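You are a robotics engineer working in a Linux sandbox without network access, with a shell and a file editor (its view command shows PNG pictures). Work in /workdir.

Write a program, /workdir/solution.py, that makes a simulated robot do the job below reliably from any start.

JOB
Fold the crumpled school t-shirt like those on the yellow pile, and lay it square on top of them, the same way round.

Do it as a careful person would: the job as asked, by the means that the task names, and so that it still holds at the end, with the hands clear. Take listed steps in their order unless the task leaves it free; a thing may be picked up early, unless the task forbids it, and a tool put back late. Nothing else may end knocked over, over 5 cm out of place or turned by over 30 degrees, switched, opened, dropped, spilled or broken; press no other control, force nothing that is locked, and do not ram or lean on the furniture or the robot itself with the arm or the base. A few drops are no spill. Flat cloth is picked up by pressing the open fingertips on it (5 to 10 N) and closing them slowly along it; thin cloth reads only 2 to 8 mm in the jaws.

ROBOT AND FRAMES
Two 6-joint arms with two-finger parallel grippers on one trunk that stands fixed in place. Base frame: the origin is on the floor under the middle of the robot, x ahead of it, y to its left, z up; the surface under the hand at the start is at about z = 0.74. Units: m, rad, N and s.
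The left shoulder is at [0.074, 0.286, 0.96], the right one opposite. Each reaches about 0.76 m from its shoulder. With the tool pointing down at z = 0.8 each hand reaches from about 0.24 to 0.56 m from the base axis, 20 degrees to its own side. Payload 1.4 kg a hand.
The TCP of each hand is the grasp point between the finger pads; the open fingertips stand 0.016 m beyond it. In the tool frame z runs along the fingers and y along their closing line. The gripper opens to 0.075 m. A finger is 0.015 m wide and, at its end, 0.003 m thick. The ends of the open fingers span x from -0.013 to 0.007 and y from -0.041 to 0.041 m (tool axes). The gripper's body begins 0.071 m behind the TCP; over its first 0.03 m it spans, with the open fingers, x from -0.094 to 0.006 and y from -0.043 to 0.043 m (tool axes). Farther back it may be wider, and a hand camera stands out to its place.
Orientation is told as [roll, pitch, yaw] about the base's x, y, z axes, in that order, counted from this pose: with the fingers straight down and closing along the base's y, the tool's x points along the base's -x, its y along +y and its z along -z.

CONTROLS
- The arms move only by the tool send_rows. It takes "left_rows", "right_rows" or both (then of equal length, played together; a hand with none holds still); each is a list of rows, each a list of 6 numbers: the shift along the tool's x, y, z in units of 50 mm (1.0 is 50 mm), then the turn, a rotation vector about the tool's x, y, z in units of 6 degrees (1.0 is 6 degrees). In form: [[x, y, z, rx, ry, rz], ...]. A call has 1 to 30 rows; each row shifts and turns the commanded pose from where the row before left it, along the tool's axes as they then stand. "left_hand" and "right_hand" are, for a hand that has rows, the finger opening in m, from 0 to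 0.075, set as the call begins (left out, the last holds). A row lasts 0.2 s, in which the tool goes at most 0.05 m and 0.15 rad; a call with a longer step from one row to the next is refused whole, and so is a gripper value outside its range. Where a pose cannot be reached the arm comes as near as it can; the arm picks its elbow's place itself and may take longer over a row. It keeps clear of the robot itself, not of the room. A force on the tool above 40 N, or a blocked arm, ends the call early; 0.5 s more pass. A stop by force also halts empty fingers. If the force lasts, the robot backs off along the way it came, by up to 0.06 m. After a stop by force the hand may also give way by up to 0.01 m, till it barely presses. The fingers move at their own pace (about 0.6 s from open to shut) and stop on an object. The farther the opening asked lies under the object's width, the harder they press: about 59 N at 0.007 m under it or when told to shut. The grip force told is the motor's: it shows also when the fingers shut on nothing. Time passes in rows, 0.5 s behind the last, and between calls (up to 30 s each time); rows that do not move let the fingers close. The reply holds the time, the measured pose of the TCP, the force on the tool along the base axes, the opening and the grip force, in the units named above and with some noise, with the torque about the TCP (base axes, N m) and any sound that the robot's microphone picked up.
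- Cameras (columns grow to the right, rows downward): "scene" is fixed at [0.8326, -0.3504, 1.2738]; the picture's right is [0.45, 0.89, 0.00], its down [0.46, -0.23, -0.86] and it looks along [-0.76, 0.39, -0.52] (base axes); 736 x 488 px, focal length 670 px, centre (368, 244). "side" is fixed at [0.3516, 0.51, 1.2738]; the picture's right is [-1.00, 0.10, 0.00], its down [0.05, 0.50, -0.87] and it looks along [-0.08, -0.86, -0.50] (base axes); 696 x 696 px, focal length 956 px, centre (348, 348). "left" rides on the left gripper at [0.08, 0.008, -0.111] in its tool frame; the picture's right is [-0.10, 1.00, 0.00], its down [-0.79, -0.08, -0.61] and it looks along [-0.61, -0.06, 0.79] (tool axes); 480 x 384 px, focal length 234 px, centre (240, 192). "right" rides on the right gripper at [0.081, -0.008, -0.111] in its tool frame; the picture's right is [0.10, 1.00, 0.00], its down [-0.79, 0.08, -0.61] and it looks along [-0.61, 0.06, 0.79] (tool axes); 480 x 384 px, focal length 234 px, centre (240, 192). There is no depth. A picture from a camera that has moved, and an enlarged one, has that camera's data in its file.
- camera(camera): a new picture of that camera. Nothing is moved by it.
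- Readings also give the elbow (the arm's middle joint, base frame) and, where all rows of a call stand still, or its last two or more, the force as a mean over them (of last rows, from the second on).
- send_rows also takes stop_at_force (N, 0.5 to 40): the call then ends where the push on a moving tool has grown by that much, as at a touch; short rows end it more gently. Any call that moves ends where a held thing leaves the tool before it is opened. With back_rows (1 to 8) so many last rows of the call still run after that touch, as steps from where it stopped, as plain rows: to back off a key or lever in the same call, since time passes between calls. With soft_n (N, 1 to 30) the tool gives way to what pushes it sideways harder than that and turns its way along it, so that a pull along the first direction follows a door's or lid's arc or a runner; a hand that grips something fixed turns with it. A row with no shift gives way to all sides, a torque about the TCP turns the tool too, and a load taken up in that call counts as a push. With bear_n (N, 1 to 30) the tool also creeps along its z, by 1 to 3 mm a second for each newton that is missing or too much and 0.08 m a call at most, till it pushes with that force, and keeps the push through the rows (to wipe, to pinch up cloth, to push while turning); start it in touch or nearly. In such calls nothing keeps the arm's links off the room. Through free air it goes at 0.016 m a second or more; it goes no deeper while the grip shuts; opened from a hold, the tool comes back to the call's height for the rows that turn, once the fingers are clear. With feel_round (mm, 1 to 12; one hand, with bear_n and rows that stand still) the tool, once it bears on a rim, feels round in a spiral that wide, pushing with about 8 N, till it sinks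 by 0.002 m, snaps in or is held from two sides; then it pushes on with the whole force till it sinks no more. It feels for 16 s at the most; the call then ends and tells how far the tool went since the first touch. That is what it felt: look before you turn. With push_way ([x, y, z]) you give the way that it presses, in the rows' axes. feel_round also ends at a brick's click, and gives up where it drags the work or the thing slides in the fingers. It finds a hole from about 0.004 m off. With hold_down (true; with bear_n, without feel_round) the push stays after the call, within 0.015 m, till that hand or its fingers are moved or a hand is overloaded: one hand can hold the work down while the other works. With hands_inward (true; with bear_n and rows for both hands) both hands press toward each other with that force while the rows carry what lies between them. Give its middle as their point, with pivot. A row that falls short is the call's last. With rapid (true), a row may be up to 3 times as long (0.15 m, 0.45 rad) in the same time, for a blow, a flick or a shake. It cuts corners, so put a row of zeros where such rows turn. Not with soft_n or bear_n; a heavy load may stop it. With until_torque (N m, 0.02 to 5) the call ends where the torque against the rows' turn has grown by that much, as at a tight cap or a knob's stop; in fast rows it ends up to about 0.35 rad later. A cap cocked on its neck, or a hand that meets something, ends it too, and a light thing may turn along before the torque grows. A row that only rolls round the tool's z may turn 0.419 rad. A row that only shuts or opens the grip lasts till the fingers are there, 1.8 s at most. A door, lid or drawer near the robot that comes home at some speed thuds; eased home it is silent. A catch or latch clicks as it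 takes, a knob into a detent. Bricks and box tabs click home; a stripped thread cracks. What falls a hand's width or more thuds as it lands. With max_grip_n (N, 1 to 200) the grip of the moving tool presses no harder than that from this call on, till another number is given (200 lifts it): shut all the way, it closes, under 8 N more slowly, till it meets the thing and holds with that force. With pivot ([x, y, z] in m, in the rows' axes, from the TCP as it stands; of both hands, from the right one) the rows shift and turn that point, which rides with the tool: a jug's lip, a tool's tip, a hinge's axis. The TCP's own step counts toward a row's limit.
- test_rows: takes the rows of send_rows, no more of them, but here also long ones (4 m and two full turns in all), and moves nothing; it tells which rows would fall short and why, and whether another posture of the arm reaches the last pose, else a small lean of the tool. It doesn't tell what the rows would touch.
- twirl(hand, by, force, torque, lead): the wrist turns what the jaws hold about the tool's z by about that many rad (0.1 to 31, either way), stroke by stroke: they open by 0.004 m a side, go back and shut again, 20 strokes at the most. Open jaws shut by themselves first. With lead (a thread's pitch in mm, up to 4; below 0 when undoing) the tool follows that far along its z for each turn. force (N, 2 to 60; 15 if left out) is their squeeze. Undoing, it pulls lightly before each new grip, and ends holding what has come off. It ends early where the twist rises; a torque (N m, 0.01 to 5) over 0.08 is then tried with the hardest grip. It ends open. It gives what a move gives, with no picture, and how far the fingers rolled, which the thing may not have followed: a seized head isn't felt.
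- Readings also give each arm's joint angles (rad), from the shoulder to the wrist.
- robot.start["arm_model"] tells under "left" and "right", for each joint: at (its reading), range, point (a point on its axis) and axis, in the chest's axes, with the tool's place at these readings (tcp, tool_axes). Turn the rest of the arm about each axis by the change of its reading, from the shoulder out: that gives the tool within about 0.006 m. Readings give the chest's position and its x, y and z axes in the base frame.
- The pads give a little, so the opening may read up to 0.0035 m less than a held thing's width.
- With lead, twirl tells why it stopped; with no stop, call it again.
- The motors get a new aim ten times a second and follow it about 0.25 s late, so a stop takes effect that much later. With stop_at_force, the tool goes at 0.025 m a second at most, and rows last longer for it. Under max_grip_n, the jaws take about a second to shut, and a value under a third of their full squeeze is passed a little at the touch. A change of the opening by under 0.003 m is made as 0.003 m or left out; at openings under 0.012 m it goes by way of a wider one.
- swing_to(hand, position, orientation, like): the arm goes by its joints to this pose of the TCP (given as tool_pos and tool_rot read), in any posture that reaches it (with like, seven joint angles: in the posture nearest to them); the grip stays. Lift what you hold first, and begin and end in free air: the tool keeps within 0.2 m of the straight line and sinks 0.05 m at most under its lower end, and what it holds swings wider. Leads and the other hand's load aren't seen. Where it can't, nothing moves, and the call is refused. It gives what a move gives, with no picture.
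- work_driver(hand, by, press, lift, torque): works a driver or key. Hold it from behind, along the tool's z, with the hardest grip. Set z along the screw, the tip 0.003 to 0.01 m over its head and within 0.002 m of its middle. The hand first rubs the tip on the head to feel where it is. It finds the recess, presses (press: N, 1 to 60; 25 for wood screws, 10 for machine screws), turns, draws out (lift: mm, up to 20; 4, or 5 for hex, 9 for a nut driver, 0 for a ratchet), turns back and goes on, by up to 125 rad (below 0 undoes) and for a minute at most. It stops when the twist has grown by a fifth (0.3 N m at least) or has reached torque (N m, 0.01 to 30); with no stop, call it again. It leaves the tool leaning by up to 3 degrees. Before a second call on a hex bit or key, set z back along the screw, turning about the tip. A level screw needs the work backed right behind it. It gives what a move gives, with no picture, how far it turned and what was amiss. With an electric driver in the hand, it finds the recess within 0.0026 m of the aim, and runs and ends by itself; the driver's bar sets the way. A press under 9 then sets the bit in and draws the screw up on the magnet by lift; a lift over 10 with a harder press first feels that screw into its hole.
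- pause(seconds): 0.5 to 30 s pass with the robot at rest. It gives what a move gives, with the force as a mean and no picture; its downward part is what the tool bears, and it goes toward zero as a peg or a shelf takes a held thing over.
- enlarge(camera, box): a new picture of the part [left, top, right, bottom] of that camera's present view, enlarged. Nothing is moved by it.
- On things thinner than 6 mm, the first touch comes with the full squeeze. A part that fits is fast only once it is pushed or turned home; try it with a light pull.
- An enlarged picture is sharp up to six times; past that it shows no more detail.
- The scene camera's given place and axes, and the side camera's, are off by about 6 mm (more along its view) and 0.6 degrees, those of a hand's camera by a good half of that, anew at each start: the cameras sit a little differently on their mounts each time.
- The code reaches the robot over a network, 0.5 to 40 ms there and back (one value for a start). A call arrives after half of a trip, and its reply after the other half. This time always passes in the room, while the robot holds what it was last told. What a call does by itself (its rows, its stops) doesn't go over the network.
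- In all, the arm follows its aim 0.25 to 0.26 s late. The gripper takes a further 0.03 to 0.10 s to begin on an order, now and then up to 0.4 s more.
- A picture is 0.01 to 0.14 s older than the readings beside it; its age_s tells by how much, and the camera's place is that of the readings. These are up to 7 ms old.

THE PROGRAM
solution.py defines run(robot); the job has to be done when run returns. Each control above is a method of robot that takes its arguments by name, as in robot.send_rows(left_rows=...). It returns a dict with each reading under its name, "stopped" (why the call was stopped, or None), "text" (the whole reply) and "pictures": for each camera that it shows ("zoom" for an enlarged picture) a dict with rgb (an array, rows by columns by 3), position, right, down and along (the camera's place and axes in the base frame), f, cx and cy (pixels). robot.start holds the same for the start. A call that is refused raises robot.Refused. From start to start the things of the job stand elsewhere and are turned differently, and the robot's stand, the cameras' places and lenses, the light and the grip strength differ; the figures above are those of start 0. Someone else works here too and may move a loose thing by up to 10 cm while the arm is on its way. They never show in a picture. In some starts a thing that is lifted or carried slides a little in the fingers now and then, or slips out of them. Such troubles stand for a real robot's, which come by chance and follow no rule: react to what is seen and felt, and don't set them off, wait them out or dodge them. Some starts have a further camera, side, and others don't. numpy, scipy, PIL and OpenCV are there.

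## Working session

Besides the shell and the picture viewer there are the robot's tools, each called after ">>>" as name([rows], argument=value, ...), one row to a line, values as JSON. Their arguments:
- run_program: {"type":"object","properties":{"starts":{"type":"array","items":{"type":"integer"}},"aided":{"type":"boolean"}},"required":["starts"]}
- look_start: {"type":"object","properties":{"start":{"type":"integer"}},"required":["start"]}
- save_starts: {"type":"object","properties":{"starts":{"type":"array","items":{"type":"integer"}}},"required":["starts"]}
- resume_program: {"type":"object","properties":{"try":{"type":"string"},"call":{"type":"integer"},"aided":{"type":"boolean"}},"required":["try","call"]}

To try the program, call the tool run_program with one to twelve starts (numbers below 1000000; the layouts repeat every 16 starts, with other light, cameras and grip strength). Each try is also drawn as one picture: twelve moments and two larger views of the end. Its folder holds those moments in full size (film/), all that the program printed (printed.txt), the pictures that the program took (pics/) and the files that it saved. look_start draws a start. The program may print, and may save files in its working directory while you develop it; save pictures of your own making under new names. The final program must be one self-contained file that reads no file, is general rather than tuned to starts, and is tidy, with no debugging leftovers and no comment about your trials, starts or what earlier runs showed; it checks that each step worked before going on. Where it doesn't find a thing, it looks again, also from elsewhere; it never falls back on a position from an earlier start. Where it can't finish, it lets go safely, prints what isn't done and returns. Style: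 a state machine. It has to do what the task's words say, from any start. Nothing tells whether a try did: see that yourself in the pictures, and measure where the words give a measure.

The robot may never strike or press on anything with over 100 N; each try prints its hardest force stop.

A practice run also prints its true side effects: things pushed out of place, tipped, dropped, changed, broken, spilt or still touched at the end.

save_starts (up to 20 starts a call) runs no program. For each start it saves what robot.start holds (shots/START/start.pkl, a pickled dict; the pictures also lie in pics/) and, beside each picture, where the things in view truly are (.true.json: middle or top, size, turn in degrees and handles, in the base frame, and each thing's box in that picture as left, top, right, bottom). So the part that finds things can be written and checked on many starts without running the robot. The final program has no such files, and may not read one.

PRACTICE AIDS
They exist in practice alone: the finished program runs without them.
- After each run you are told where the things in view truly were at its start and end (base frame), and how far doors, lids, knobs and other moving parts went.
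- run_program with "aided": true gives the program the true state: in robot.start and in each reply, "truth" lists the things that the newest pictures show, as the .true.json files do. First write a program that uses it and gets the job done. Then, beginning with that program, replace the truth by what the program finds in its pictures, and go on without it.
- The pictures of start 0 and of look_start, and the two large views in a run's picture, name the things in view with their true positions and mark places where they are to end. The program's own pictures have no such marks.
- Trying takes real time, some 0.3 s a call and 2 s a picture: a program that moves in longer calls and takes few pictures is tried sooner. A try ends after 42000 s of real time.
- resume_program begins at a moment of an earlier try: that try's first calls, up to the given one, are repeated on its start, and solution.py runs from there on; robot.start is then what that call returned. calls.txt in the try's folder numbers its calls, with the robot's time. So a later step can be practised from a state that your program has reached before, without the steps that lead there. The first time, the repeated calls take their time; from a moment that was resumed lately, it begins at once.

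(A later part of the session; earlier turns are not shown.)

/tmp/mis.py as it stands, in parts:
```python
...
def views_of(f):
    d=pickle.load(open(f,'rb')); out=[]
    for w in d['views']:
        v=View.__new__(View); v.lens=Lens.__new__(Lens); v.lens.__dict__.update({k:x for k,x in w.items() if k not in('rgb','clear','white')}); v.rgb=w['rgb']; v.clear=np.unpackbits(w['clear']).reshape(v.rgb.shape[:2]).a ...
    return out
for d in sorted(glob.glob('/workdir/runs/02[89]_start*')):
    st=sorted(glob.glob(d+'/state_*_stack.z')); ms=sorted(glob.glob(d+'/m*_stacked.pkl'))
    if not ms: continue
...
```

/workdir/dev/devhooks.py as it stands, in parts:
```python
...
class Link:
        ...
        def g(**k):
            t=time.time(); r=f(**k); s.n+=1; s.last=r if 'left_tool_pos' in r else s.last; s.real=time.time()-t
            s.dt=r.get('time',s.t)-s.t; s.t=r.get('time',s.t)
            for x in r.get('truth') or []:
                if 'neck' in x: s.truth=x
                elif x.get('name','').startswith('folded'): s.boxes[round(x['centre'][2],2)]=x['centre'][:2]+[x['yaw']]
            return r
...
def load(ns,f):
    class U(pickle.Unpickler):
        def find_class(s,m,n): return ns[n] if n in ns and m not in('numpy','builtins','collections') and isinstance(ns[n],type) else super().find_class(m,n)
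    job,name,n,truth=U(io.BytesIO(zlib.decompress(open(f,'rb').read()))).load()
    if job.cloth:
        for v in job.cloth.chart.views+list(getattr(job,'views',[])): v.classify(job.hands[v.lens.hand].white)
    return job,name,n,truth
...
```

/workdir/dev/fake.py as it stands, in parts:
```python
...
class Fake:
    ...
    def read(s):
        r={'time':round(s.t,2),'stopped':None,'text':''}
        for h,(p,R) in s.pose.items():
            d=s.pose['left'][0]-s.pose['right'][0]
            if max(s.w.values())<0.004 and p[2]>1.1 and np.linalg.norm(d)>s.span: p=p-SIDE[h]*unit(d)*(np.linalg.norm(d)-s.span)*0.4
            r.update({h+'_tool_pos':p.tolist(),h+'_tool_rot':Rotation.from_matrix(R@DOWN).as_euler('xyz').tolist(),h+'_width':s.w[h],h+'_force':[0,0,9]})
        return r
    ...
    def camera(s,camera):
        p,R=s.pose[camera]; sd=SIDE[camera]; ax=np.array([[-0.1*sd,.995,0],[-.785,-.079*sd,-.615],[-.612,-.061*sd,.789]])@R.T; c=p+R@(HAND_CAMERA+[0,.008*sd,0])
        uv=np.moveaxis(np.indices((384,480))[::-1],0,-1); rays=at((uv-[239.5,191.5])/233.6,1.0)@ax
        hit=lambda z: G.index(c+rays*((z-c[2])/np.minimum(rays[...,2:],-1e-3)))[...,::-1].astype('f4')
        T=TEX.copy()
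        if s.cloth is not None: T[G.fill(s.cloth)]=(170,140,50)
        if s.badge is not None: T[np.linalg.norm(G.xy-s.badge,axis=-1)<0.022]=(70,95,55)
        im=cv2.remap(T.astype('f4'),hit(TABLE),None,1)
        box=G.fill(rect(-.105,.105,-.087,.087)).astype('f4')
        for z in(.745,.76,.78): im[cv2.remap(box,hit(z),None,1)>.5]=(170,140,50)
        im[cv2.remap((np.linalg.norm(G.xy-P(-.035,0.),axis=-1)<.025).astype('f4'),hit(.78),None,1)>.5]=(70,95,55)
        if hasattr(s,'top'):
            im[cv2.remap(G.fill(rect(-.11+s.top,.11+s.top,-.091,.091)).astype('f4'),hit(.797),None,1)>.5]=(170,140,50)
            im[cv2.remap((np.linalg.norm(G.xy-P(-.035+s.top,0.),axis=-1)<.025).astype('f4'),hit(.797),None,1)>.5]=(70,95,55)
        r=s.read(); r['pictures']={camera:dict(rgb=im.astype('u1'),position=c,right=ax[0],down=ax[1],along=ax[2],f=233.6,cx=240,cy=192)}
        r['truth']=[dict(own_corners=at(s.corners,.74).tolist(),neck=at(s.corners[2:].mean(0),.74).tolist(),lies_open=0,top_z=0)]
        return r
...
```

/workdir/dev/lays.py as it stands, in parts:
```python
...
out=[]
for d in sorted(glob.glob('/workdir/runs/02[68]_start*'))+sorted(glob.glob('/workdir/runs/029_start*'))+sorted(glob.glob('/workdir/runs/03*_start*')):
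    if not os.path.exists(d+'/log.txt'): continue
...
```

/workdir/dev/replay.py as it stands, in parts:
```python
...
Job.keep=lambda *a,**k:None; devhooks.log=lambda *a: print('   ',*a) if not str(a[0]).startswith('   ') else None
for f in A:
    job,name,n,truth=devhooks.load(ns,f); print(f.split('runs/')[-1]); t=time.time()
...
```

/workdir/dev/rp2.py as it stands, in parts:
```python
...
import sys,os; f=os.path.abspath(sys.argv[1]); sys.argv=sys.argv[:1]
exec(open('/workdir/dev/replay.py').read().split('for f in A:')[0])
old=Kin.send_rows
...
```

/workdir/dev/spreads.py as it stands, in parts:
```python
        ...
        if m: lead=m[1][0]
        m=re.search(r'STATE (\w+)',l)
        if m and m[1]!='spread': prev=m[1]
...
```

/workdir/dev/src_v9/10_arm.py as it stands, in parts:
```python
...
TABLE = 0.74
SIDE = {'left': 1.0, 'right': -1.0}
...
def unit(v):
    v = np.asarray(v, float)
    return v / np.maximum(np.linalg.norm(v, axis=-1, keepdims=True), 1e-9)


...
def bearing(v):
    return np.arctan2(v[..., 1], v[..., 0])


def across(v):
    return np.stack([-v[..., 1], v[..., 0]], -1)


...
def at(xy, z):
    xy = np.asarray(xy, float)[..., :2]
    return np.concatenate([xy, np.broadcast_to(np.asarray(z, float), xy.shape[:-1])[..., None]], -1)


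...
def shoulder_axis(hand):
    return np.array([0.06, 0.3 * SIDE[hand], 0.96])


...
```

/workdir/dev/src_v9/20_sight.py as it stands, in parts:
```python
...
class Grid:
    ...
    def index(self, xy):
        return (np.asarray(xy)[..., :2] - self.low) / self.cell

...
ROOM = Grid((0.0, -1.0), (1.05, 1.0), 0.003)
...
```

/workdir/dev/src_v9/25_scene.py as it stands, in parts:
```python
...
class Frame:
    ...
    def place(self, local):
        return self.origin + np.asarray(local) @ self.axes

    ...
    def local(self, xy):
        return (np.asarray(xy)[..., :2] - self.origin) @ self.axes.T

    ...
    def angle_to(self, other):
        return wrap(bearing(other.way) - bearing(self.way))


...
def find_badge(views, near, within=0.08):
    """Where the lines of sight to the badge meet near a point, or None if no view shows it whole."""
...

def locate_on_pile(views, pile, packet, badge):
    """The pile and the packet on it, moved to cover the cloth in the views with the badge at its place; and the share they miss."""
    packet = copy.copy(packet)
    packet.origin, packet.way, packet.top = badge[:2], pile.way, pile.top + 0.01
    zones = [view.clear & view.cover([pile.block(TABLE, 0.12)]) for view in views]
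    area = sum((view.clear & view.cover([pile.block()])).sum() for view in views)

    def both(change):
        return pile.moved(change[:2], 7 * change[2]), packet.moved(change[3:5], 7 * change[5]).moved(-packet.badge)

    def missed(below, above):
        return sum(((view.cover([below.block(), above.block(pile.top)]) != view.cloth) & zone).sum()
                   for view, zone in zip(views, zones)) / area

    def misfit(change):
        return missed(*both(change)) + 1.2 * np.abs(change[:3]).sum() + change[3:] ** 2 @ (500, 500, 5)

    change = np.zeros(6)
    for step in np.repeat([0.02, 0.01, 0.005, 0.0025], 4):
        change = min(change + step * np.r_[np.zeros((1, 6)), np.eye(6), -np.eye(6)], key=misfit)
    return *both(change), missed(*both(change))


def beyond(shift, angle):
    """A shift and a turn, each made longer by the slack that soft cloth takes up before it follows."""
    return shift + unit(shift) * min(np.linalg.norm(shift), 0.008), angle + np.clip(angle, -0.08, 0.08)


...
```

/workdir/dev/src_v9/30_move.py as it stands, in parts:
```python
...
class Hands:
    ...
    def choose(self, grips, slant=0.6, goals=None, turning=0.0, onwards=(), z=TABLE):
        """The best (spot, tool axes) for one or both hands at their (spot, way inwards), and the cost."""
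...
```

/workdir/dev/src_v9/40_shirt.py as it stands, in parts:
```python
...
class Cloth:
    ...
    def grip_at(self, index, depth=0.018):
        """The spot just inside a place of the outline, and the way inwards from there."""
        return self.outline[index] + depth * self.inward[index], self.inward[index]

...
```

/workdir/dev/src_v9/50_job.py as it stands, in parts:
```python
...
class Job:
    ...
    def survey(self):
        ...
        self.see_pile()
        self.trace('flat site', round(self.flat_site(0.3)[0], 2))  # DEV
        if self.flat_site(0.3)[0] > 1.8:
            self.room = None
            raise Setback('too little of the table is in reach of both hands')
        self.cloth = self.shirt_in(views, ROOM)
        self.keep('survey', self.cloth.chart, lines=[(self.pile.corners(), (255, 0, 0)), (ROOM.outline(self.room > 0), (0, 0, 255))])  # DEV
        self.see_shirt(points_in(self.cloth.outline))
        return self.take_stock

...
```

View /tmp/v.png

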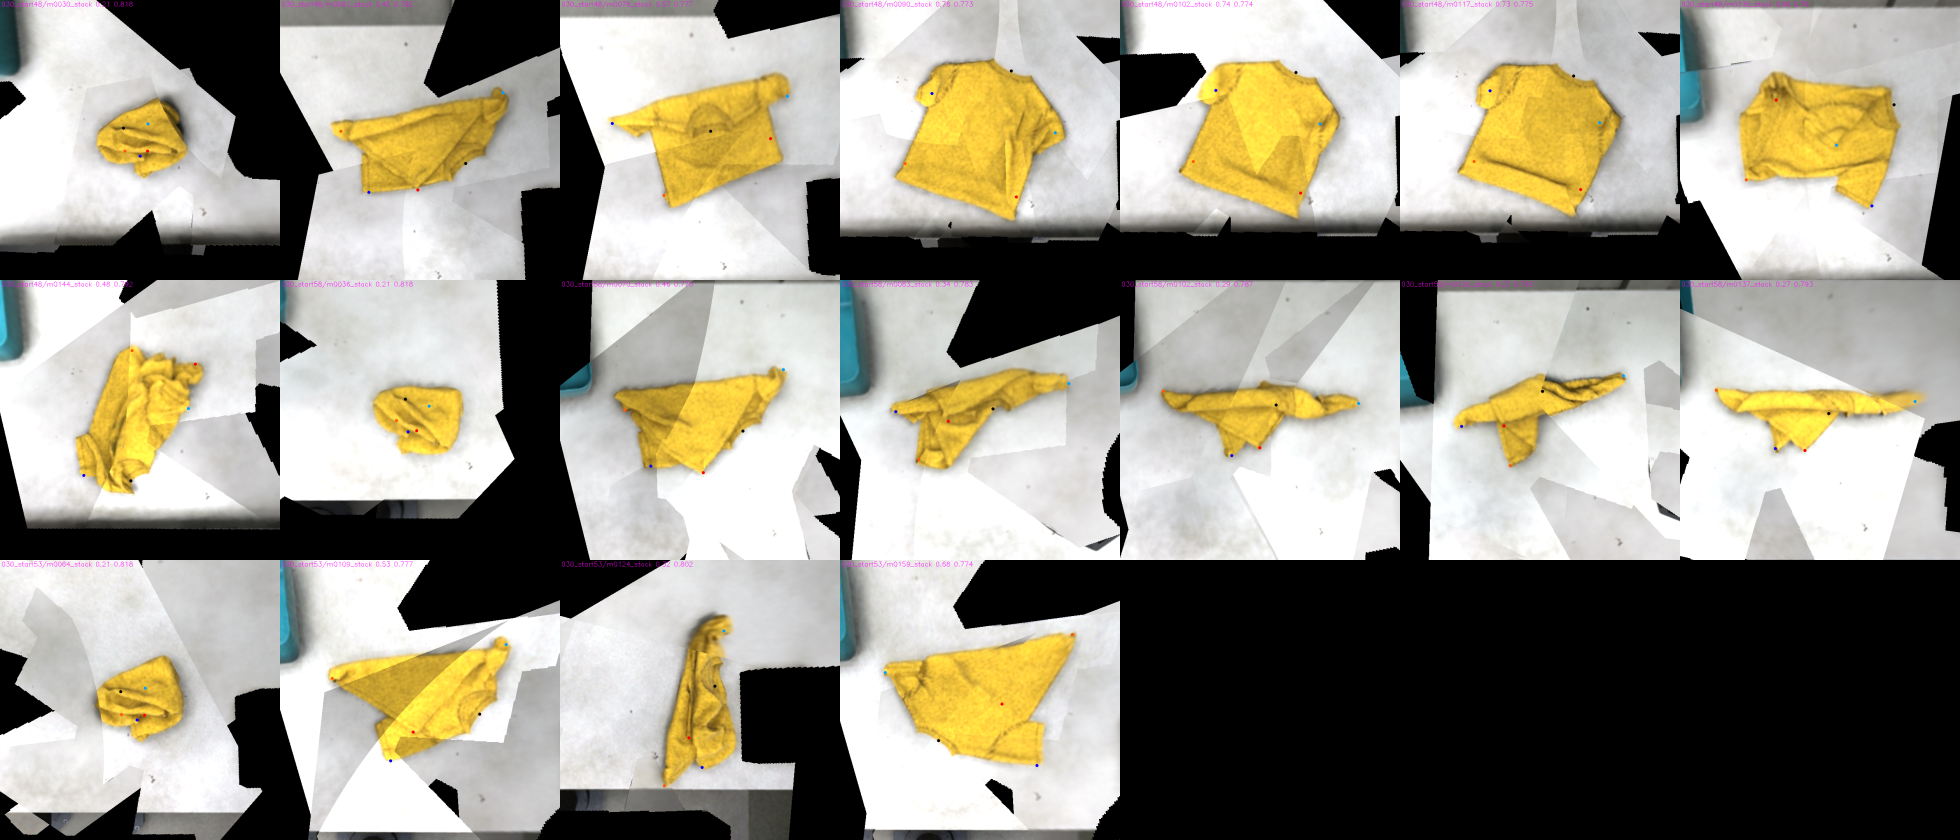

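```bash
cd /workdir && echo 50; awk '/STATE stack/{f=1} f' runs/030_start50/log.txt | cut -c1-330 | head -14; echo 57; awk '/STATE stack/{f=1} f' runs/030_start57/log.txt | grep -E "on pile|shove|bear_n" | cut -c1-200; echo 60; awk '/STATE roll/{f=1} f' runs/030_start60/log.txt | grep -E "\] (packet|shove|pile) " | grep -v truth | cut -c1-200 | head -9; echo 53; grep -E "\] (pile|flat|spread|trail |SETB)" runs/030_start53/log.txt | grep -v truth | cut -c1-200
```

```text
50
[191 378s 10522] STATE stack
[191 378s 10522] stack right 0.09 [-1.528  0.     0.   ] [ 0.448 -0.422] [ 0.202 -0.417]
   192 382.1s dt4.0 real10 l n13 tip[0.295 0.358 0.981] lag[0. 1. 0.] F[-1.4, 0.0, -1.0] w0.075 | r n13 tip[ 0.446 -0.421  0.81 ] lag[-2.  1.  0.] F[-2.9, 0.4, 0.0] w0.0396 ['rapid', 'right_hand'] 
   193 383.2s dt1.1 real12 r n3 tip[ 0.448 -0.422  0.746] lag[ 0. -0.  1.] F[-2.9, 0.5, 2.9] w0.0396 [] 
   194 384.1s dt0.9 real26 r n2 tip[ 0.449 -0.422  0.743] lag[ 1. -0. -1.] F[-2.3, 0.9, 6.5] w0.0393 ['bear_n'] 
   195 385.9s dt1.8 real41 r n1 tip[ 0.453 -0.421  0.743] lag[5. 1. 6.] F[-0.5, 0.3, 7.9] w0.0027 ['max_grip_n', 'right_hand'] 
   196 391.3s dt5.4 real162 r n27 tip[ 0.205 -0.418  0.794] lag[7. 1. 6.] F[1.7, 0.9, 1.3] w0.0027 [] [('right hand out of reach, approached as far as the arm can', "row 24 (row 24: the arm would meet the robot's body; short by 0.001 m and 0.052 rad)")]
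   197 392.0s dt0.7 real26 r n4 tip[ 0.205 -0.418  0.794] lag[7. 1. 6.] F[1.8, 0.5, -0.7] w0.0027 [] [('right hand out of reach, approached as far as the arm can', "row 1 (row 1: the arm would meet the robot's body; short by 0.002 m and 0.122 rad)")]
   198 392.7s dt0.7 real24 r n4 tip[ 0.205 -0.418  0.794] lag[7. 1. 6.] F[2.1, -0.2, 0.5] w0.0027 [] [('right hand out of reach, approached as far as the arm can', "row 1 (row 1: the arm would meet the robot's body; short by 0.002 m and 0.122 rad)")]
   199 393.4s dt0.7 real21 r n4 tip[ 0.205 -0.418  0.794] lag[7. 1. 6.] F[1.8, 0.2, 0.3] w0.0027 [] [('right hand out of reach, approached as far as the arm can', "row 1 (row 1: the arm would meet the robot's body; short by 0.002 m and 0.122 rad)")]
   200 394.2s dt0.8 real19 r n4 tip[ 0.205 -0.418  0.794] lag[7. 1. 6.] F[1.5, -0.5, -0.9] w0.0027 [] [('right hand out of reach, approached as far as the arm can', "row 1 (row 1: the arm would meet the robot's body; short by 0.003 m and 0.122 rad)")]
[200 394s 10864] SETBACK stack a move fell short
[200 394s 10864] END recover the folded shirt is not on the pile
PATH survey take_tip start_afresh trail trail try_span trail try_span lay_down take_hem lay_flat take_corners spread lay_down take_hem lay_flat turn_over spread lay_down take_hem lay_flat first_side second_side roll stage stage stack !
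57
   161 308.1s dt1.0 real27 r n2 tip[ 0.45  -0.126  0.744] lag[ 1. -1. -0.] F[-2.1, -0.5, 6.5] w0.0398 ['bear_n'] 
[171 326s 9912] on pile [ 0.285 -0.118  0.795] pile [ 0.299 -0.114] 0.0 shift [-0.011  0.011] 0.158 0.033 missed 0.092
[171 326s 9913] shove right 0.0 4 4 [0.524 0.    0.   ] [0.761 0.    0.   ] hold [0.045 0.042] [ 0.335 -0.061  0.78 ] 0.24 [-0.017  0.017]
   174 331.8s dt0.9 real25 r n2 tip[ 0.358 -0.091  0.79 ] lag[-1.  0.  6.] F[0.7, -0.7, 7.2] w0.0745 ['bear_n'] 
   175 332.7s dt0.9 real26 r n2 tip[ 0.341 -0.067  0.791] lag[ 6. -5.  5.] F[-0.4, -4.3, 7.3] w0.0745 ['bear_n'] 
   176 333.5s dt0.8 real19 r n1 tip[ 0.336 -0.061  0.792] lag[ 7. -5.  5.] F[5.1, -0.7, 5.4] w0.0745 ['bear_n'] 
[183 342s 10044] on pile [ 0.279 -0.105  0.795] pile [ 0.317 -0.119] 0.0 shift [ 0.015 -0.011] -0.053 0.024 missed 0.124
[183 342s 10044] shove right 0.0 4 4 [0.698 0.    0.   ] [0.593 0.    0.   ] hold [0.015 0.021] [ 0.339 -0.103  0.78 ] -0.11 [ 0.021 -0.015]
   186 347.1s dt0.9 real26 r n2 tip[ 0.316 -0.088  0.79 ] lag[ 2. -0.  6.] F[0.5, 1.5, 7.3] w0.0748 ['bear_n'] 
   187 347.9s dt0.8 real17 r n1 tip[ 0.332 -0.101  0.791] lag[-6.  2.  4.] F[-4.6, 0.0, 4.7] w0.0745 ['bear_n'] 
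   188 348.6s dt0.7 real18 r n1 tip[ 0.337 -0.104  0.791] lag[-9.  1.  4.] F[-3.0, 2.0, 4.1] w0.0745 ['bear_n'] 
[195 357s 10157] on pile [ 0.294 -0.111  0.796] pile [ 0.299 -0.114] 0.0 shift [-0.017  0.006] 0.105 0.03 missed 0.101
[195 357s 10158] shove right 0.0 4 4 [0.698 0.    0.   ] [0.883 0.    0.   ] hold [0.014 0.042] [ 0.301 -0.068  0.78 ] 0.19 [-0.025  0.008]
   198 362.8s dt1.0 real31 r n2 tip[ 0.334 -0.08   0.79 ] lag[ 1. -0.  7.] F[-1.0, -0.7, 8.2] w0.0748 ['bear_n'] 
   199 363.7s dt0.9 real27 r n2 tip[ 0.314 -0.069  0.791] lag[13. -1.  4.] F[6.6, -0.4, 9.9] w0.0745 ['bear_n'] 
   200 364.5s dt0.8 real20 r n1 tip[ 0.303 -0.066  0.792] lag[14.  1.  5.] F[5.8, 0.5, 8.8] w0.0745 ['bear_n'] 
[207 373s 10302] on pile [ 0.276 -0.106  0.796] pile [ 0.299 -0.122] -0.07 shift [-0.004 -0.015] -0.192 0.037 missed 0.09
[207 373s 10303] shove right 0.0 4 4 [0.698 0.    0.   ] [0.426 0.    0.   ] hold [ 0.05 -0.02] [ 0.345 -0.155  0.78 ] -0.27 [-0.006 -0.023]
   210 377.8s dt0.9 real42 r n2 tip[ 0.353 -0.118  0.79 ] lag[-1.  0.  7.] F[1.6, -1.1, 7.9] w0.0748 ['bear_n'] 
   211 378.9s dt1.1 real43 r n3 tip[ 0.349 -0.143  0.79 ] lag[ 4. 11.  3.] F[2.5, 5.6, 7.1] w0.0745 ['bear_n'] 
   212 379.7s dt0.8 real22 r n1 tip[ 0.347 -0.155  0.79 ] lag[ 5. 11.  3.] F[3.1, 5.6, 7.0] w0.0745 ['bear_n'] 
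[219 388s 10482] on pile [ 0.276 -0.12   0.796] pile [ 0.309 -0.114] 0.0 shift [0.009 0.018] 0.228 0.045 missed 0.085
60
[112 187s 6152] pile [ 0.683 -0.256] [0.699 0.715] 0.7730891008861762 0.20425595591736145 0.17929666900231314 [-0.033  0.001] 0.9987326744287792
[115 190s 6174] packet [0.417 0.16 ] [-0.252 -0.968] [0.22  0.198 0.973 0.015] [-0.023 -0.006] 0.7627492865542326
[115 190s 6175] shove left 1.75 11 13 [ 1.92   0.143 -0.394] [-1.035  0.392 -0.66 ] hold [-0.064  0.013] [ 0.615 -0.019  0.74 ] -2.96 [0.058 0.282]
[124 210s 7143] packet [0.592 0.065] [-0.537  0.844] [0.216 0.199 0.986 0.013] [-0.026 -0.001] 0.7594431216164834
[124 210s 7145] shove left 0.78 13 13 [0.175 0.413 0.073] [-0.46   0.688 -0.341] hold [0.039 0.001] [0.677 0.07  0.74 ] -0.63 [-0.074 -0.052]
[133 225s 7445] packet [0.674 0.036] [-0.323  0.946] [0.217 0.198 0.986 0.012] [-0.025 -0.001] 0.7595259245490998
[133 225s 7447] shove left inf 1 13 [-0.    -0.838  0.   ] [-0.    -0.838  0.   ] hold [-0.065 -0.042] [ 0.735 -0.011  0.74 ] -0.4 [-0.012  0.015]
[140 235s 7478] pile [ 0.683 -0.257] [0.703 0.711] 0.7750894245820945 0.20539520280195384 0.17826699627284612 [-0.032  0.002] 0.9979465937259051
[149 245s 7520] packet [0.674 0.037] [-0.32   0.948] [0.217 0.197 0.986 0.013] [-0.025 -0.002] 0.7595667327751547
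53
[33 36s 167] SETBACK survey no pile is in sight
[61 65s 293] pile [ 0.401 -0.666] [1.    0.025] 0.7780725802275658 0.21089432832984395 0.18033063326637785 [-0.032  0.002] 0.996983811590578
[61 65s 294] flat site 0.41
[72 93s 1865] trail right [ 0.42 -0.1 ] [ 0.5   -0.866] tip [ 0.09 -0.03]
[81 114s 2534] trail right [ 0.42 -0.1 ] [ 0.5   -0.866] tip [-0.002 -0.105]
[94 142s 4058] trail right [ 0.42 -0.1 ] [ 0.5   -0.866] tip [-0.038 -0.049]
[103 155s 4674] spread 0.47 [ 0.45 -0.19] [0.985 0.174]
[118 184s 5847] spread 0.528 [ 0.42  -0.205] [1. 0.]
[132 218s 7275] trail right [ 0.42 -0.1 ] [ 0.5   -0.866] tip [-0.015  0.081]
[144 246s 8187] trail right [ 0.42 -0.1 ] [ 0.5   -0.866] tip [-0.044 -0.09 ]
[153 261s 8667] spread 0.487 [ 0.45  -0.205] [0.985 0.174]
```

```bash
cd /workdir && cat > /tmp/tc.py <<'EOF'
import sys,glob,pickle; sys.argv=sys.argv[:1]
exec(open('/workdir/dev/replay.py').read().split('for f in A:')[0])
import re
for f in sorted(glob.glob('/workdir/runs/0[23][890]_start*/state_*_take_corners.z')):
    job,name,n,truth=devhooks.load(ns,f)
    for h in SIDE:
        if not hasattr(job.hands[h],'relief'): job.hands[h].relief=np.full(ROOM.shape,TABLE)
    c=job.cloth; grips=[c.grip_at(k) for k in job.corners]
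    ok=min(job.hands.choose(dict(zip(SIDE,grips[::o])))[1] for o in(1,-1))
    own=np.array(truth['own_corners'])[:,:2]; who=[int(np.linalg.norm(own-g[0],axis=1).argmin()) if np.linalg.norm(own-g[0],axis=1).min()<0.06 else -1 for g in grips]
    log=open(os.path.dirname(f)+'/log.txt').read(); k=log.index('STATE take_corners',log.index(f'[{n} ')); nxt=re.findall(r'STATE (\w+)',log[k:])[1:6]
    print(f.split('/')[3][1:],n,'area %.3f'%c.area,truth['lies_open'],who,'cost %.1f'%ok,[(g[0].round(2).tolist(),[round(float(np.linalg.norm(g[0]-shoulder_axis(h)[:2])),2) for h in SIDE]) for g in grips] if ok>50 else '',[x for x in nxt if x not in('take_stock','spread','lay_down')][:1])
EOF
time python /tmp/tc.py
```

```text
Traceback (most recent call last):
  File "/tmp/tc.py", line 8, in <module>
    c=job.cloth; grips=[c.grip_at(k) for k in job.corners]
                                              ^^^^^^^^^^^
AttributeError: 'Job' object has no attribute 'corners'

real	0m0.719s
user	0m0.811s
sys	0m0.087s
```

```bash
cd /workdir && sed -i "s#0\[23\]\[890\]_start#0[23][90]_start#; s#    job,name,n,truth=devhooks.load(ns,f)#    if '020_' in f: continue\n    job,name,n,truth=devhooks.load(ns,f)#" /tmp/tc.py; time python /tmp/tc.py
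```

```text
29_start33 67 area 0.071 0.48 [2, 3] cost 1.2  ['take_corners']
29_start33 80 area 0.085 0.56 [1, 3] cost inf [([0.42, -0.21], [0.62, 0.37]), ([0.72, -0.43], [0.98, 0.67])] ['recover']
29_start33 96 area 0.083 0.56 [1, 3] cost inf [([0.42, -0.21], [0.62, 0.37]), ([0.72, -0.43], [0.98, 0.67])] ['recover']
29_start33 112 area 0.084 0.56 [1, 3] cost inf [([0.41, -0.21], [0.62, 0.37]), ([0.72, -0.43], [0.98, 0.67])] ['recover']
29_start33 171 area 0.064 0.44 [2, -1] cost inf [([0.48, -0.26], [0.7, 0.42]), ([0.71, -0.41], [0.96, 0.66])] ['recover']
29_start33 187 area 0.063 0.44 [2, -1] cost inf [([0.48, -0.26], [0.7, 0.42]), ([0.7, -0.41], [0.96, 0.65])] []
29_start34 62 area 0.061 0.43 [2, 3] cost 0.8  ['take_hem']
29_start37 70 area 0.097 0.65 [2, 3] cost 2.7  ['recover']
29_start37 183 area 0.095 0.65 [3, 2] cost 0.4  ['recover']
29_start37 201 area 0.095 0.65 [3, 2] cost 0.6  ['take_hem']
29_start38 65 area 0.078 0.52 [2, 3] cost 1.0  ['take_hem']
29_start38 168 area 0.075 0.5 [0, 1] cost 2.6  ['lay_flat']
29_start38 196 area 0.111 0.73 [3, 2] cost 1.1  ['take_hem']
29_start40 61 area 0.102 0.68 [2, 3] cost 1.5  ['take_hem']
29_start41 98 area 0.065 0.45 [2, -1] cost inf [([0.48, 0.26], [0.42, 0.7]), ([0.7, 0.42], [0.65, 0.96])] ['recover']
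29_start41 114 area 0.064 0.45 [2, -1] cost inf [([0.48, 0.26], [0.42, 0.7]), ([0.69, 0.4], [0.64, 0.94])] ['recover']
29_start41 133 area 0.064 0.45 [2, -1] cost inf [([0.48, 0.26], [0.42, 0.7]), ([0.69, 0.4], [0.64, 0.94])] ['recover']
29_start41 152 area 0.064 0.45 [2, -1] cost inf [([0.48, 0.26], [0.42, 0.7]), ([0.69, 0.4], [0.64, 0.94])] []
29_start42 79 area 0.084 0.57 [2, 3] cost 0.9  ['take_hem']
29_start47 65 area 0.097 0.65 [2, 3] cost 1.4  ['take_hem']
30_start48 61 area 0.069 0.45 [2, 3] cost 0.7  ['take_hem']
30_start48 117 area 0.108 0.73 [-1, 0] cost 0.5  ['take_corners']
30_start48 130 area 0.099 0.66 [2, -1] cost 0.7  ['lay_flat']Traceback (most recent call last):
  File "/tmp/tc.py", line 12, in <module>
    log=open(os.path.dirname(f)+'/log.txt').read(); k=log.index('STATE take_corners',log.index(f'[{n} ')); nxt=re.findall(r'STATE (\w+)',log[k:])[1:6]
                                                      ~~~~~~~~~^^^^^^^^^^^^^^^^^^^^^^^^^^^^^^^^^^^^^^^^^^
ValueError: substring not found

real	0m5.684s
user	0m5.350s
sys	0m0.455s
```

```bash
cd /workdir && cat > /tmp/mis2.py <<'EOF'
import sys,glob,pickle,re; sys.argv=sys.argv[:1]
exec(open('/workdir/dev/replay.py').read().split('for f in A:')[0])
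exec(open('/tmp/mis.py').read().split("exec(open")[1].split("\n",1)[1].split("for d in")[0])
src=open('/workdir/dev/src/25_scene.py').read(); src=src[src.index('def locate_on_pile'):src.index('def beyond')]
fs={}
for name,pen in (('a','1.2 * np.abs(change[:3]).sum()'),('b','6 * np.abs(change[:3]).sum()')):
    e=dict(ns); exec(src.replace('1.2 * np.abs(change[:3]).sum()',pen),e); fs[name]=e['locate_on_pile']
for d in sorted(glob.glob('/workdir/runs/029_start*')+glob.glob('/workdir/runs/030_start*')):
    st=sorted(glob.glob(d+'/state_*_stack.z')); ms=sorted(glob.glob(d+'/m*_stacked.pkl'))
    if not ms or '28' in d[-2:]: continue
    job=devhooks.load(ns,st[-1])[0]; log=open(d+'/log.txt').read()
    boxes=[eval(x) for x in re.findall(r'stacked truth .* (\{.*\})',log)]
    for m,b in list(zip(ms,boxes))[:3]:
        views=views_of(m); t=pickle.load(open(m,'rb'))['truth']; badge=find_badge(views, at(job.pile.place(job.packet.badge), job.pile.top + 0.015), 0.1)
        c=np.array(t['corners'])[:,:2]; top=b[0.77]; way=unit(c[2]+c[3]-c[0]-c[1]); w2=across(unit(c[0]+c[3]-c[1]-c[2]))*-1
        out=f"{m[15:25]} true shift {((np.array(top[:2])-c.mean(0))*1000).round(0)} {np.radians(top[2]+90)-(bearing(way)+bearing(w2))/2:+.2f} pile-true {((job.pile.origin-top[:2])*1000).round(0)}"
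        for k,f in fs.items():
            p,q,ms_=f(views,job.pile,job.packet,badge); out+=f" | {k} {(q.local(p.origin)*1000).round(0)} {q.angle_to(p):+.2f} m{ms_:.3f}"
        print(out,flush=True)
EOF
time python /tmp/mis2.py
```

```text
29_start32 true shift [-3.  9.] -1.47 pile-true [0. 2.] | a [-2.  9.] +0.09 m0.051 | b [-2.  9.] +0.09 m0.051
29_start32 true shift [-4.  3.] +0.03 pile-true [0. 2.] | a [-3.  4.] +0.04 m0.049 | b [-3.  4.] +0.04 m0.049
29_start34 true shift [11. -2.] -0.13 pile-true [-3.  1.] | a [12. -8.] -0.16 m0.074 | b [ 5. -2.] -0.17 m0.092
29_start34 true shift [ 3. -1.] -0.05 pile-true [-3.  1.] | a [-5. -2.] -0.07 m0.085 | b [-5. -2.] -0.07 m0.085
29_start35 true shift [  6. -16.] -0.06 pile-true [-1.  0.] | a [  1. -13.] -0.10 m0.061 | b [  1. -13.] -0.10 m0.061
29_start35 true shift [  5. -13.] -0.04 pile-true [-1.  0.] | a [  3. -13.] -0.10 m0.056 | b [  3. -11.] -0.10 m0.061
29_start35 true shift [  4. -12.] -0.03 pile-true [-1.  0.] | a [ 3. -9.] -0.09 m0.063 | b [ 3. -9.] -0.09 m0.063
29_start39 true shift [6. 3.] -1.51 pile-true [-5.  1.] | a [9. 7.] +0.07 m0.061 | b [4. 5.] +0.07 m0.074
29_start39 true shift [0. 1.] -0.01 pile-true [-5.  1.] | a [-0.  0.] -0.02 m0.070 | b [-0.  0.] -0.02 m0.070
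29_start40 true shift [ 4. 11.] -1.37 pile-true [-5.  1.] | a [-2. 13.] +0.21 m0.060 | b [-4. 12.] +0.21 m0.063
29_start40 true shift [ 2. -1.] +0.05 pile-true [-5.  1.] | a [-5.  3.] +0.07 m0.083 | b [-5.  3.] +0.07 m0.083
29_start42 true shift [ 12. -21.] -0.24 pile-true [-3. -1.] | a [  5. -18.] -0.25 m0.075 | b [  4. -20.] -0.25 m0.079
29_start42 true shift [  6. -16.] -0.17 pile-true [-3. -1.] | a [  1. -15.] -0.16 m0.076 | b [  1. -15.] -0.16 m0.076
29_start42 true shift [ 4. -8.] -0.13 pile-true [-3. -1.] | a [ 0. -7.] -0.14 m0.088 | b [ 0. -7.] -0.14 m0.088
29_start47 true shift [10. -5.] -0.19 pile-true [-4. -1.] | a [ 10. -11.] -0.23 m0.110 | b [ 10. -11.] -0.23 m0.110
29_start47 true shift [2. 1.] -0.10 pile-true [-4. -1.] | a [15. -4.] -0.10 m0.092 | b [ 5. -4.] -0.14 m0.112
29_start47 true shift [-7. -2.] -0.03 pile-true [-4. -1.] | a [-8. -5.] -0.05 m0.097 | b [-6. -3.] -0.09 m0.099
30_start49 true shift [ 3. -5.] +0.02 pile-true [0. 1.] | a [10.  3.] +0.02 m0.071 | b [-0.  3.] +0.02 m0.082
30_start51 true shift [  0. -14.] -0.07 pile-true [-6. -1.] | a [-1. -8.] -0.09 m0.069 | b [-1. -8.] -0.09 m0.069
30_start51 true shift [ 2. -9.] -0.04 pile-true [-6. -1.] | a [-2.  0.] -0.02 m0.066 | b [-2.  0.] -0.02 m0.066
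30_start54 true shift [ -4. -11.] -0.08 pile-true [-7.  1.] | a [-6. -5.] -0.07 m0.098 | b [-6. -5.] -0.07 m0.098
30_start54 true shift [-3. -7.] -0.06 pile-true [-7.  1.] | a [-7. -2.] -0.09 m0.088 | b [-7. -2.] -0.09 m0.088
30_start55 true shift [2. 4.] -1.48 pile-true [-6.  0.] | a [13.  1.] +0.04 m0.080 | b [-2.  1.] +0.04 m0.092
30_start55 true shift [-2.  2.] +0.05 pile-true [-7.  0.] | a [-11.   1.] +0.04 m0.056 | b [-11.   1.] +0.04 m0.056
30_start56 true shift [-2. 15.] -1.42 pile-true [-5.  0.] | a [-7.  8.] +0.17 m0.071 | b [-7.  8.] +0.17 m0.071
30_start56 true shift [-1.  3.] -1.52 pile-true [-5.  0.] | a [-3.  0.] +0.07 m0.067 | b [-3.  0.] +0.07 m0.067
30_start57 true shift [-9.  8.] -1.41 pile-true [-6.  1.] | a [-11.  11.] +0.16 m0.092 | b [-11.  11.] +0.16 m0.092
30_start57 true shift [10.  0.] +0.09 pile-true [-6.  1.] | a [ 15. -11.] -0.05 m0.124 | b [-5. -7.] -0.05 m0.135
30_start57 true shift [-11.  -1.] -1.50 pile-true [-6.  1.] | a [-17.   6.] +0.10 m0.101 | b [-17.   6.] +0.10 m0.101
30_start59 true shift [ 8. -2.] -0.07 pile-true [-5.  1.] | a [17. -1.] +0.00 m0.096 | b [-3.  1.] -0.04 m0.100
30_start59 true shift [ 4. -1.] -0.07 pile-true [-5.  1.] | a [-12.   2.] +0.00 m0.081 | b [-12.   2.] +0.00 m0.081
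real	0m18.698s
user	0m18.401s
sys	0m0.368s
```

```bash
cd /workdir && awk '/STATE take_corners/{f=1} f' runs/030_start53/log.txt | head -24 | cut -c1-250; echo; head -22 runs/030_start53/log.txt | cut -c1-170; cat dev/src/20_sight.py | sed -n 60,175p
```

```text
[109 166s 5109] STATE take_corners
   110 170.6s dt4.3 real47 l n13 tip[ 0.412 -0.106  0.813] lag[-1.  1.  3.] F[-1.3, 2.8, -0.1] w0.04 | r n13 tip[ 0.704 -0.393  0.833] lag[14.  3. 24.] F[-6.5, 1.5, 18.4] w0.0394 ['rapid', 'left_hand', 'right_hand'] 
   111 172.1s dt1.5 real89 l n5 tip[ 0.413 -0.107  0.747] lag[0. 0. 3.] F[-1.1, 0.5, 0.5] w0.04 | r n5 tip[ 0.69  -0.394  0.745] lag[1. 1. 1.] F[4.5, -0.5, 10.2] w0.0394 [] 
   112 173.1s dt1.0 real42 l n2 tip[ 0.413 -0.107  0.745] lag[0. 0. 1.] F[-4.2, 4.1, 6.0] w0.04 | r n2 tip[ 0.69  -0.394  0.745] lag[1. 1. 1.] F[4.0, 0.4, 9.8] w0.0394 ['bear_n'] 
   113 174.8s dt1.7 real73 l n1 tip[ 0.413 -0.109  0.745] lag[ 1. -2.  6.] F[1.6, -3.4, 5.2] w0.0009 | r n1 tip[ 0.695 -0.394  0.746] lag[5. 2. 8.] F[-6.3, 0.7, 6.6] w0.0043 ['max_grip_n', 'left_hand', 'right_hand'] 
[113 175s 5360] STATE spread
   114 179.7s dt4.9 real233 l n19 tip[ 0.249 -0.039  1.221] lag[ 2. -2.  1.] F[-0.1, 3.6, -4.6] w0.0008 | r n19 tip[ 0.321 -0.433  1.225] lag[ 4. -1.  5.] F[0.7, -0.3, 2.3] w0.0043 [] 
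   115 180.7s dt1.0 real66 l n1 tip[ 0.246 -0.022  1.22 ] lag[ 0. -0. -0.] F[-2.1, 2.7, -5.3] w0.0008 | r n1 tip[ 0.324 -0.45   1.225] lag[-0. -0. -0.] F[-0.1, -1.1, 2.3] w0.0043 [] 
   116 181.7s dt1.0 real59 l n2 tip[ 0.244 -0.004  1.221] lag[ 1. -0.  1.] F[0.5, -1.6, 2.3] w0.0008 | r n2 tip[ 0.328 -0.466  1.223] lag[ 1.  2. -2.] F[1.8, -0.2, 3.1] w0.0043 [] 
   117 182.8s dt1.1 real59 l n2 tip[0.24  0.014 1.221] lag[1. 0. 1.] F[0.2, -1.8, 2.6] w0.0008 | r n2 tip[ 0.33  -0.483  1.223] lag[ 0.  2. -3.] F[1.9, -1.5, 2.5] w0.0043 [] 
   118 183.8s dt1.0 real70 l n2 tip[0.236 0.032 1.221] lag[-1.  1.  1.] F[1.4, -2.0, 2.5] w0.0008 | r n2 tip[ 0.335 -0.499  1.224] lag[ 2.  4. -2.] F[1.9, -2.4, 4.9] w0.0043 [] 
[118 184s 5847] taut 0.528
[118 184s 5847] STATE lay_down
[118 184s 5847] spread 0.528 [ 0.42  -0.205] [1. 0.]
   119 189.1s dt5.3 real386 l n21 tip[0.621 0.058 0.772] lag[ 1. -1.  2.] F[7.1, -3.2, -0.4] w0.0008 | r n21 tip[ 0.621 -0.465  0.771] lag[1. 4. 1.] F[-8.3, 2.7, -0.3] w0.0042 [] 
   120 190.9s dt1.8 real130 l n1 tip[0.619 0.058 0.77 ] lag[-1. -1. -0.] F[-2.0, 0.5, -0.6] w0.0298 | r n1 tip[ 0.622 -0.465  0.772] lag[2. 2. 2.] F[0.6, -0.8, 1.1] w0.0301 ['left_hand', 'right_hand'] 
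   121 192.5s dt1.6 real43 l n5 tip[0.621 0.059 0.85 ] lag[ 1.  1. -0.] F[7.0, -3.5, -1.0] w0.0298 | r n5 tip[ 0.624 -0.466  0.852] lag[3. 1. 2.] F[7.5, -3.6, 0.4] w0.0301 [] 
   122 196.7s dt4.2 real22 l n17 tip[0.409 0.001 1.143] lag[-1. -0.  0.] F[0.0, -0.2, -2.3] w0.075 | r n17 tip[ 0.325 -0.181  1.093] lag[-1.  0. -3.] F[0.5, 1.6, 1.4] w0.0745 ['rapid', 'left_hand', 'right_hand'] 
[124 197s 6433] STATE take_stock
[124 197s 6434] stock 0.342 0.397 [ 0.57  -0.615] [-0.707  0.707] False
[124 197s 6434] stock truth [[0.344, -0.428, 0.767], [0.221, -0.365, 0.745], [0.268, -0.462, 0.757], [0.619, -0.518, 0.754]] [0.477, -0.495, 0.756] 0.32 0.802 {0.77: [0.405, -0.665, -89.0], 0.75: [0.415, -0.661, -91.0]}
[124 197s 6434] STATE take_corners
   125 201.2s dt4.5 real21 l n13 tip[0.294 0.358 0.982] lag[-0. -2.  0.] F[3.6, 0.4, 1.0] w0.075 | r n13 tip[ 0.248 -0.38   0.812] lag[ 1. -0.  2.] F[-1.1, 0.5, 0.6] w0.0398 ['rapid', 'right_hand'] 
   126 202.3s dt1.1 real33 r n3 tip[ 0.247 -0.38   0.745] lag[-0. -1.  1.] F[0.0, 0.6, 2.2] w0.0398 [] 

[0 0s 0] STATE survey
   1 1.9s dt1.9 real5 l n6 tip[0.226 0.186 1.005] lag[-0.  3.  1.] F[0.9, -1.0, 2.0] w0.075 | r n6 tip[ 0.225 -0.182  1.004] lag[-1.  1.  0.] F[1.9, 1.4, 2.6] w0.075 ['ra
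   4 4.0s dt2.1 real5 l n7 tip[0.309 0.127 0.963] lag[ 0. -2. -1.] F[-2.2, 1.0, -0.6] w0.075 | r n7 tip[ 0.311 -0.13   0.964] lag[ 2. -1. -0.] F[-2.2, -0.8, -1.0] w0.075 
   7 5.9s dt1.9 real6 l n6 tip[0.295 0.188 1.064] lag[ 1. -3. -2.] F[-1.2, 1.3, -0.1] w0.075 | r n6 tip[ 0.294 -0.193  1.066] lag[ 0. -2.  0.] F[0.5, 1.1, 0.8] w0.075 ['r
   10 8.0s dt2.1 real6 l n7 tip[0.474 0.222 0.934] lag[ 0. -2.  0.] F[3.0, 0.5, 1.3] w0.075 | r n7 tip[ 0.474 -0.223  0.933] lag[ 1.  1. -1.] F[-4.3, -0.9, -1.5] w0.075 [
   13 10.7s dt2.7 real9 l n10 tip[0.462 0.447 0.885] lag[-1.  0. -2.] F[1.4, 0.7, 0.1] w0.075 | r n10 tip[ 0.462 -0.447  0.887] lag[-2.  0.  0.] F[2.4, -1.2, -1.1] w0.075
   16 12.4s dt1.7 real5 l n5 tip[0.316 0.515 0.966] lag[1. 1. 2.] F[-2.2, -1.2, -1.2] w0.075 | r n5 tip[ 0.316 -0.514  0.965] lag[ 1. -0.  1.] F[-1.6, 1.6, 0.3] w0.075 ['
   19 13.9s dt1.5 real5 l n4 tip[0.246 0.43  1.004] lag[3. 3. 0.] F[2.0, 1.4, 0.7] w0.075 | r n4 tip[ 0.242 -0.427  1.003] lag[-0.  1. -0.] F[1.8, -1.1, 1.4] w0.075 ['rap
   22 22.6s dt8.7 real23 r n10 tip[ 0.374 -0.585  1.184] lag[0. 1. 2.] F[-1.8, 1.7, -3.4] w0.075 ['rapid', 'right_hand'] 
   24 24.6s dt2.0 real6 r n6 tip[ 0.413 -0.606  1.037] lag[-2.  0. -1.] F[-4.1, 2.8, -2.4] w0.075 ['rapid', 'right_hand'] 
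   26 26.8s dt2.2 real9 r n7 tip[ 0.55  -0.526  1.084] lag[10. -1.  2.] F[-5.9, -1.0, -4.4] w0.075 ['rapid', 'right_hand'] 
   28 31.5s dt4.7 real16 r n10 tip[ 0.376 -0.322  1.079] lag[-4. -2.  4.] F[1.7, 0.5, 2.5] w0.075 ['rapid', 'right_hand'] 
   30 33.6s dt2.1 real6 r n6 tip[ 0.497 -0.287  0.945] lag[-1. -2. -1.] F[-4.1, -2.5, -2.3] w0.075 ['rapid', 'right_hand'] 
   32 35.7s dt2.1 real6 r n6 tip[ 0.532 -0.226  1.057] lag[9. 5. 7.] F[-2.8, -1.5, -4.0] w0.075 ['rapid', 'right_hand'] 
[33 36s 167] SETBACK survey no pile is in sight
[33 36s 167] STATE recover
   34 37.9s dt2.2 real7 l n1 tip[0.244 0.433 1.004] lag[ 1.  1. -0.] F[0.7, 1.7, 0.5] w0.075 | r n1 tip[ 0.532 -0.226  1.057] lag[6. 3. 4.] F[-2.5, -1.8, -3.4] w0.075 ['l
[34 38s 175] STATE survey
   35 40.2s dt2.3 real9 l n8 tip[0.242 0.21  1.002] lag[-1. -2. -2.] F[1.2, -1.4, 1.0] w0.075 | r n8 tip[ 0.243 -0.223  1.008] lag[-0.  2.  4.] F[1.6, 1.4, -0.1] w0.075 [
   38 42.4s dt2.2 real7 l n7 tip[0.331 0.172 0.965] lag[-3. -1.  1.] F[-2.4, 0.7, -0.6] w0.075 | r n7 tip[ 0.326 -0.188  0.961] lag[-8. -5. -3.] F[-1.1, 0.0, -0.2] w0.075
   41 44.4s dt2.0 real6 l n6 tip[0.31  0.229 1.067] lag[ 1. -3.  0.] F[0.5, -0.1, 0.6] w0.075 | r n6 tip[ 0.302 -0.241  1.057] lag[-5. -1.  1.] F[2.1, 0.2, 3.3] w0.075 ['
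   44 46.5s dt2.1 real7 l n7 tip[0.482 0.295 0.938] lag[ 0. -1.  3.] F[-2.7, -0.9, -0.4] w0.075 | r n7 tip[ 0.475 -0.301  0.925] lag[-3. -0. -5.] F[-4.7, -0.9, -1.7] w0.0
    """Where a hand's camera stood for a picture: as it was given, and corrected by an offset."""

    def __init__(self, arm, picture):
        self.hand, self.read = arm.hand, arm.read
        self.f, self.centre = picture['f'], np.array([picture['cx'], picture['cy']]) - 0.5
        self.given = np.array(picture['position']), np.array([picture[k] for k in ('right', 'down', 'along')])
        self.basis = error_basis(arm.hand, *arm.read)
        self.correct(self.basis @ arm.errors)

    def correct(self, offset):
        self.offset = offset
        R = turn(offset[3:])
        self.pivot = self.read[0] + offset[:3]
        self.position, self.axes = self.pivot + R @ (self.given[0] - self.read[0]), self.given[1] @ R.T

    def project(self, points):
        local = (points - self.position) @ self.axes.T
        depth = np.maximum(local[..., 2:], 1e-3)
        return self.centre + self.f * local[..., :2] / depth

    def ground(self, pixels):
        """Where pixels meet the table, and how that changes with the offset."""
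        rays = at((pixels - self.centre) / self.f, 1.0) @ self.axes
        points = self.position + rays * (TABLE - self.position[2]) / rays[:, 2:]
        slide = np.concatenate([np.broadcast_to(np.eye(2), (len(rays), 2, 2)), -(rays[:, :2] / rays[:, 2:])[..., None]], 2)
        swing = np.swapaxes(np.cross(np.eye(3), (points - self.pivot)[:, None]), 1, 2)
        return points[:, :2], np.concatenate([slide, slide @ swing], 2)


class View:
    """A hand camera's picture, with the pixels that show cloth and those that the robot hides."""

    def __init__(self, hand, picture, arms):
        self.lens, self.rgb = Lens(arms[hand], picture), np.asarray(picture['rgb'])
        self.clear = ~self._own_parts(arms[OTHER[hand]])

    def flat(self, layer, grid, z=TABLE):
        pixels = self.lens.project(at(grid.xy, z)).astype(np.float32)
        return cv2.remap(layer.astype(np.float32), pixels, None, cv2.INTER_LINEAR)

    def quality(self, grid, z=TABLE):
        """For each cell, the squared sine of the angle under which it is seen; zero where it is not."""
        rays = at(grid.xy, z) - self.lens.position
        return rays[..., 2] ** 2 / dot(rays, rays) * (self.flat(self.clear, grid, z) > 0.99)

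    def cover(self, solids):
        """The pixels that convex solids cover, each given by points."""
        lens, mask = self.lens, np.zeros(self.rgb.shape[:2], np.uint8)
        for points in solids:
            points = points[(points - lens.position) @ lens.axes[2] > 0.03]
            if len(points) > 2:
                cv2.fillConvexPoly(mask, cv2.convexHull((16 * lens.project(points)).astype(np.int32)), 1, shift=4)
        return mask > 0

    def _own_parts(self, other):
        ring = at(heading(np.linspace(0, 2 * np.pi, 12, endpoint=False)), 0.0)
        shell = np.r_[ring, np.roll(ring, 1, 1), np.roll(ring, 2, 1)] * (BALLS[:, 4, None, None] + 0.016)
        spheres = balls(other.hand, inverse(other.hand, *other.read)[0])[:, None] + shell
        solids = [spheres[GRIPPER].reshape(-1, 3), *spheres[GRIPPER.stop:]]
        solids.append(np.stack(np.meshgrid(*np.linspace(*SHELF, 12).T), -1).reshape(-1, 3))
        hidden = self.cover(solids).astype(np.uint8)
        outline = self.lens.centre + self.lens.f * GRIPPER_OUTLINE * [SIDE[self.lens.hand], 1]
        cv2.fillPoly(hidden, [outline.astype(np.int32)], 1)
        hidden[[0, -1]] = hidden[:, [0, -1]] = 1
        return hidden > 0

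    def classify(self, white):
        self.colour = (blur(self.rgb, 0.7) + 2) / white
        red, green, blue = np.moveaxis(self.colour, -1, 0)
        self.light = self.colour.mean(-1)
        self.pale = self.colour.min(-1) > 0.72 * self.colour.max(-1)
        self.cloth = (blue < 0.72 * green) & (green > 0.68 * red) & (self.light > 0.06)
        self.badge = (green > 1.1 * red) & (blue < 0.85 * green) & (self.light > 0.15)
        self.cloth |= self.badge


def table_white(views):
    """The table's colour as one camera shows it: that of the brightest pale pixels in its views."""
    pixels = np.concatenate([view.rgb[view.clear][::7] for view in views]) + 2.0
    pixels = pixels[pixels.min(1) > 0.55 * pixels.max(1)]
    light = pixels.mean(1)
    return np.median(pixels[light > 0.8 * np.percentile(light, 98)], 0).astype(np.float32)


class Grain:
    """The faint mottling of the bare table that a view shows, seen from above."""

    def __init__(self, view):
        self.lens, self.lens_then = view.lens, copy.copy(view.lens)
        bare = view.clear & ~grown(view.cloth, 5)
        bare &= grown(grown(view.pale & (view.light > 0.58), 3), -7)
        self.seen = seen = view.flat(bare, ROOM) > 0.99
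        level = view.flat(np.log(view.rgb.mean(-1) + 3), ROOM) * seen
        wide = blur(seen, 6) + 1e-6
        fine = (blur(level, 1.2) / (blur(seen, 1.2) + 1e-6) - blur(level, 6) / wide) * seen
        self.pattern = np.clip(4000 * (fine - blur(fine, 6) / wide) * seen, -120, 120).astype(np.int8)

    def pixels(self, cells):
        return self.lens_then.project(at(ROOM.place(cells), TABLE))

    def link(self, other, half=14, reach=24):
        """Pixels of both views that show the same patches of the table, or None."""
        size, edge, pairs = (2 * half, 2 * half), half + reach, []
        usable = (cv2.blur(self.seen * 1.0, size) > 0.8) & (cv2.blur(other.seen * 1.0, size) > 0.5)
        usable[:edge] = usable[-edge:] = usable[:, :edge] = usable[:, -edge:] = False
        one, two = self.pattern.astype(np.float32), other.pattern.astype(np.float32)
        for i, j in np.argwhere(usable[::half, ::half]) * half:
            patch = one[i - half:i + half, j - half:j + half]
            if (np.abs(patch) == 120).mean() > 0.03:
                continue
            score = cv2.matchTemplate(two[i - edge:i + edge, j - edge:j + edge], patch, cv2.TM_CCORR_NORMED)
            _, best, _, (u, v) = cv2.minMaxLoc(score)
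            if best > 0.55 and 0 < min(u, v) and max(u, v) < 2 * reach:
                before, after = score[[v - 1, v], [u, u - 1]], score[[v + 1, v], [u, u + 1]]
                shift = np.array([v, u]) - reach + 0.5 * (before - after) / (before + after - 2 * best - 1e-9)
                pairs.append([i, j, i + shift[0], j + shift[1]])
```

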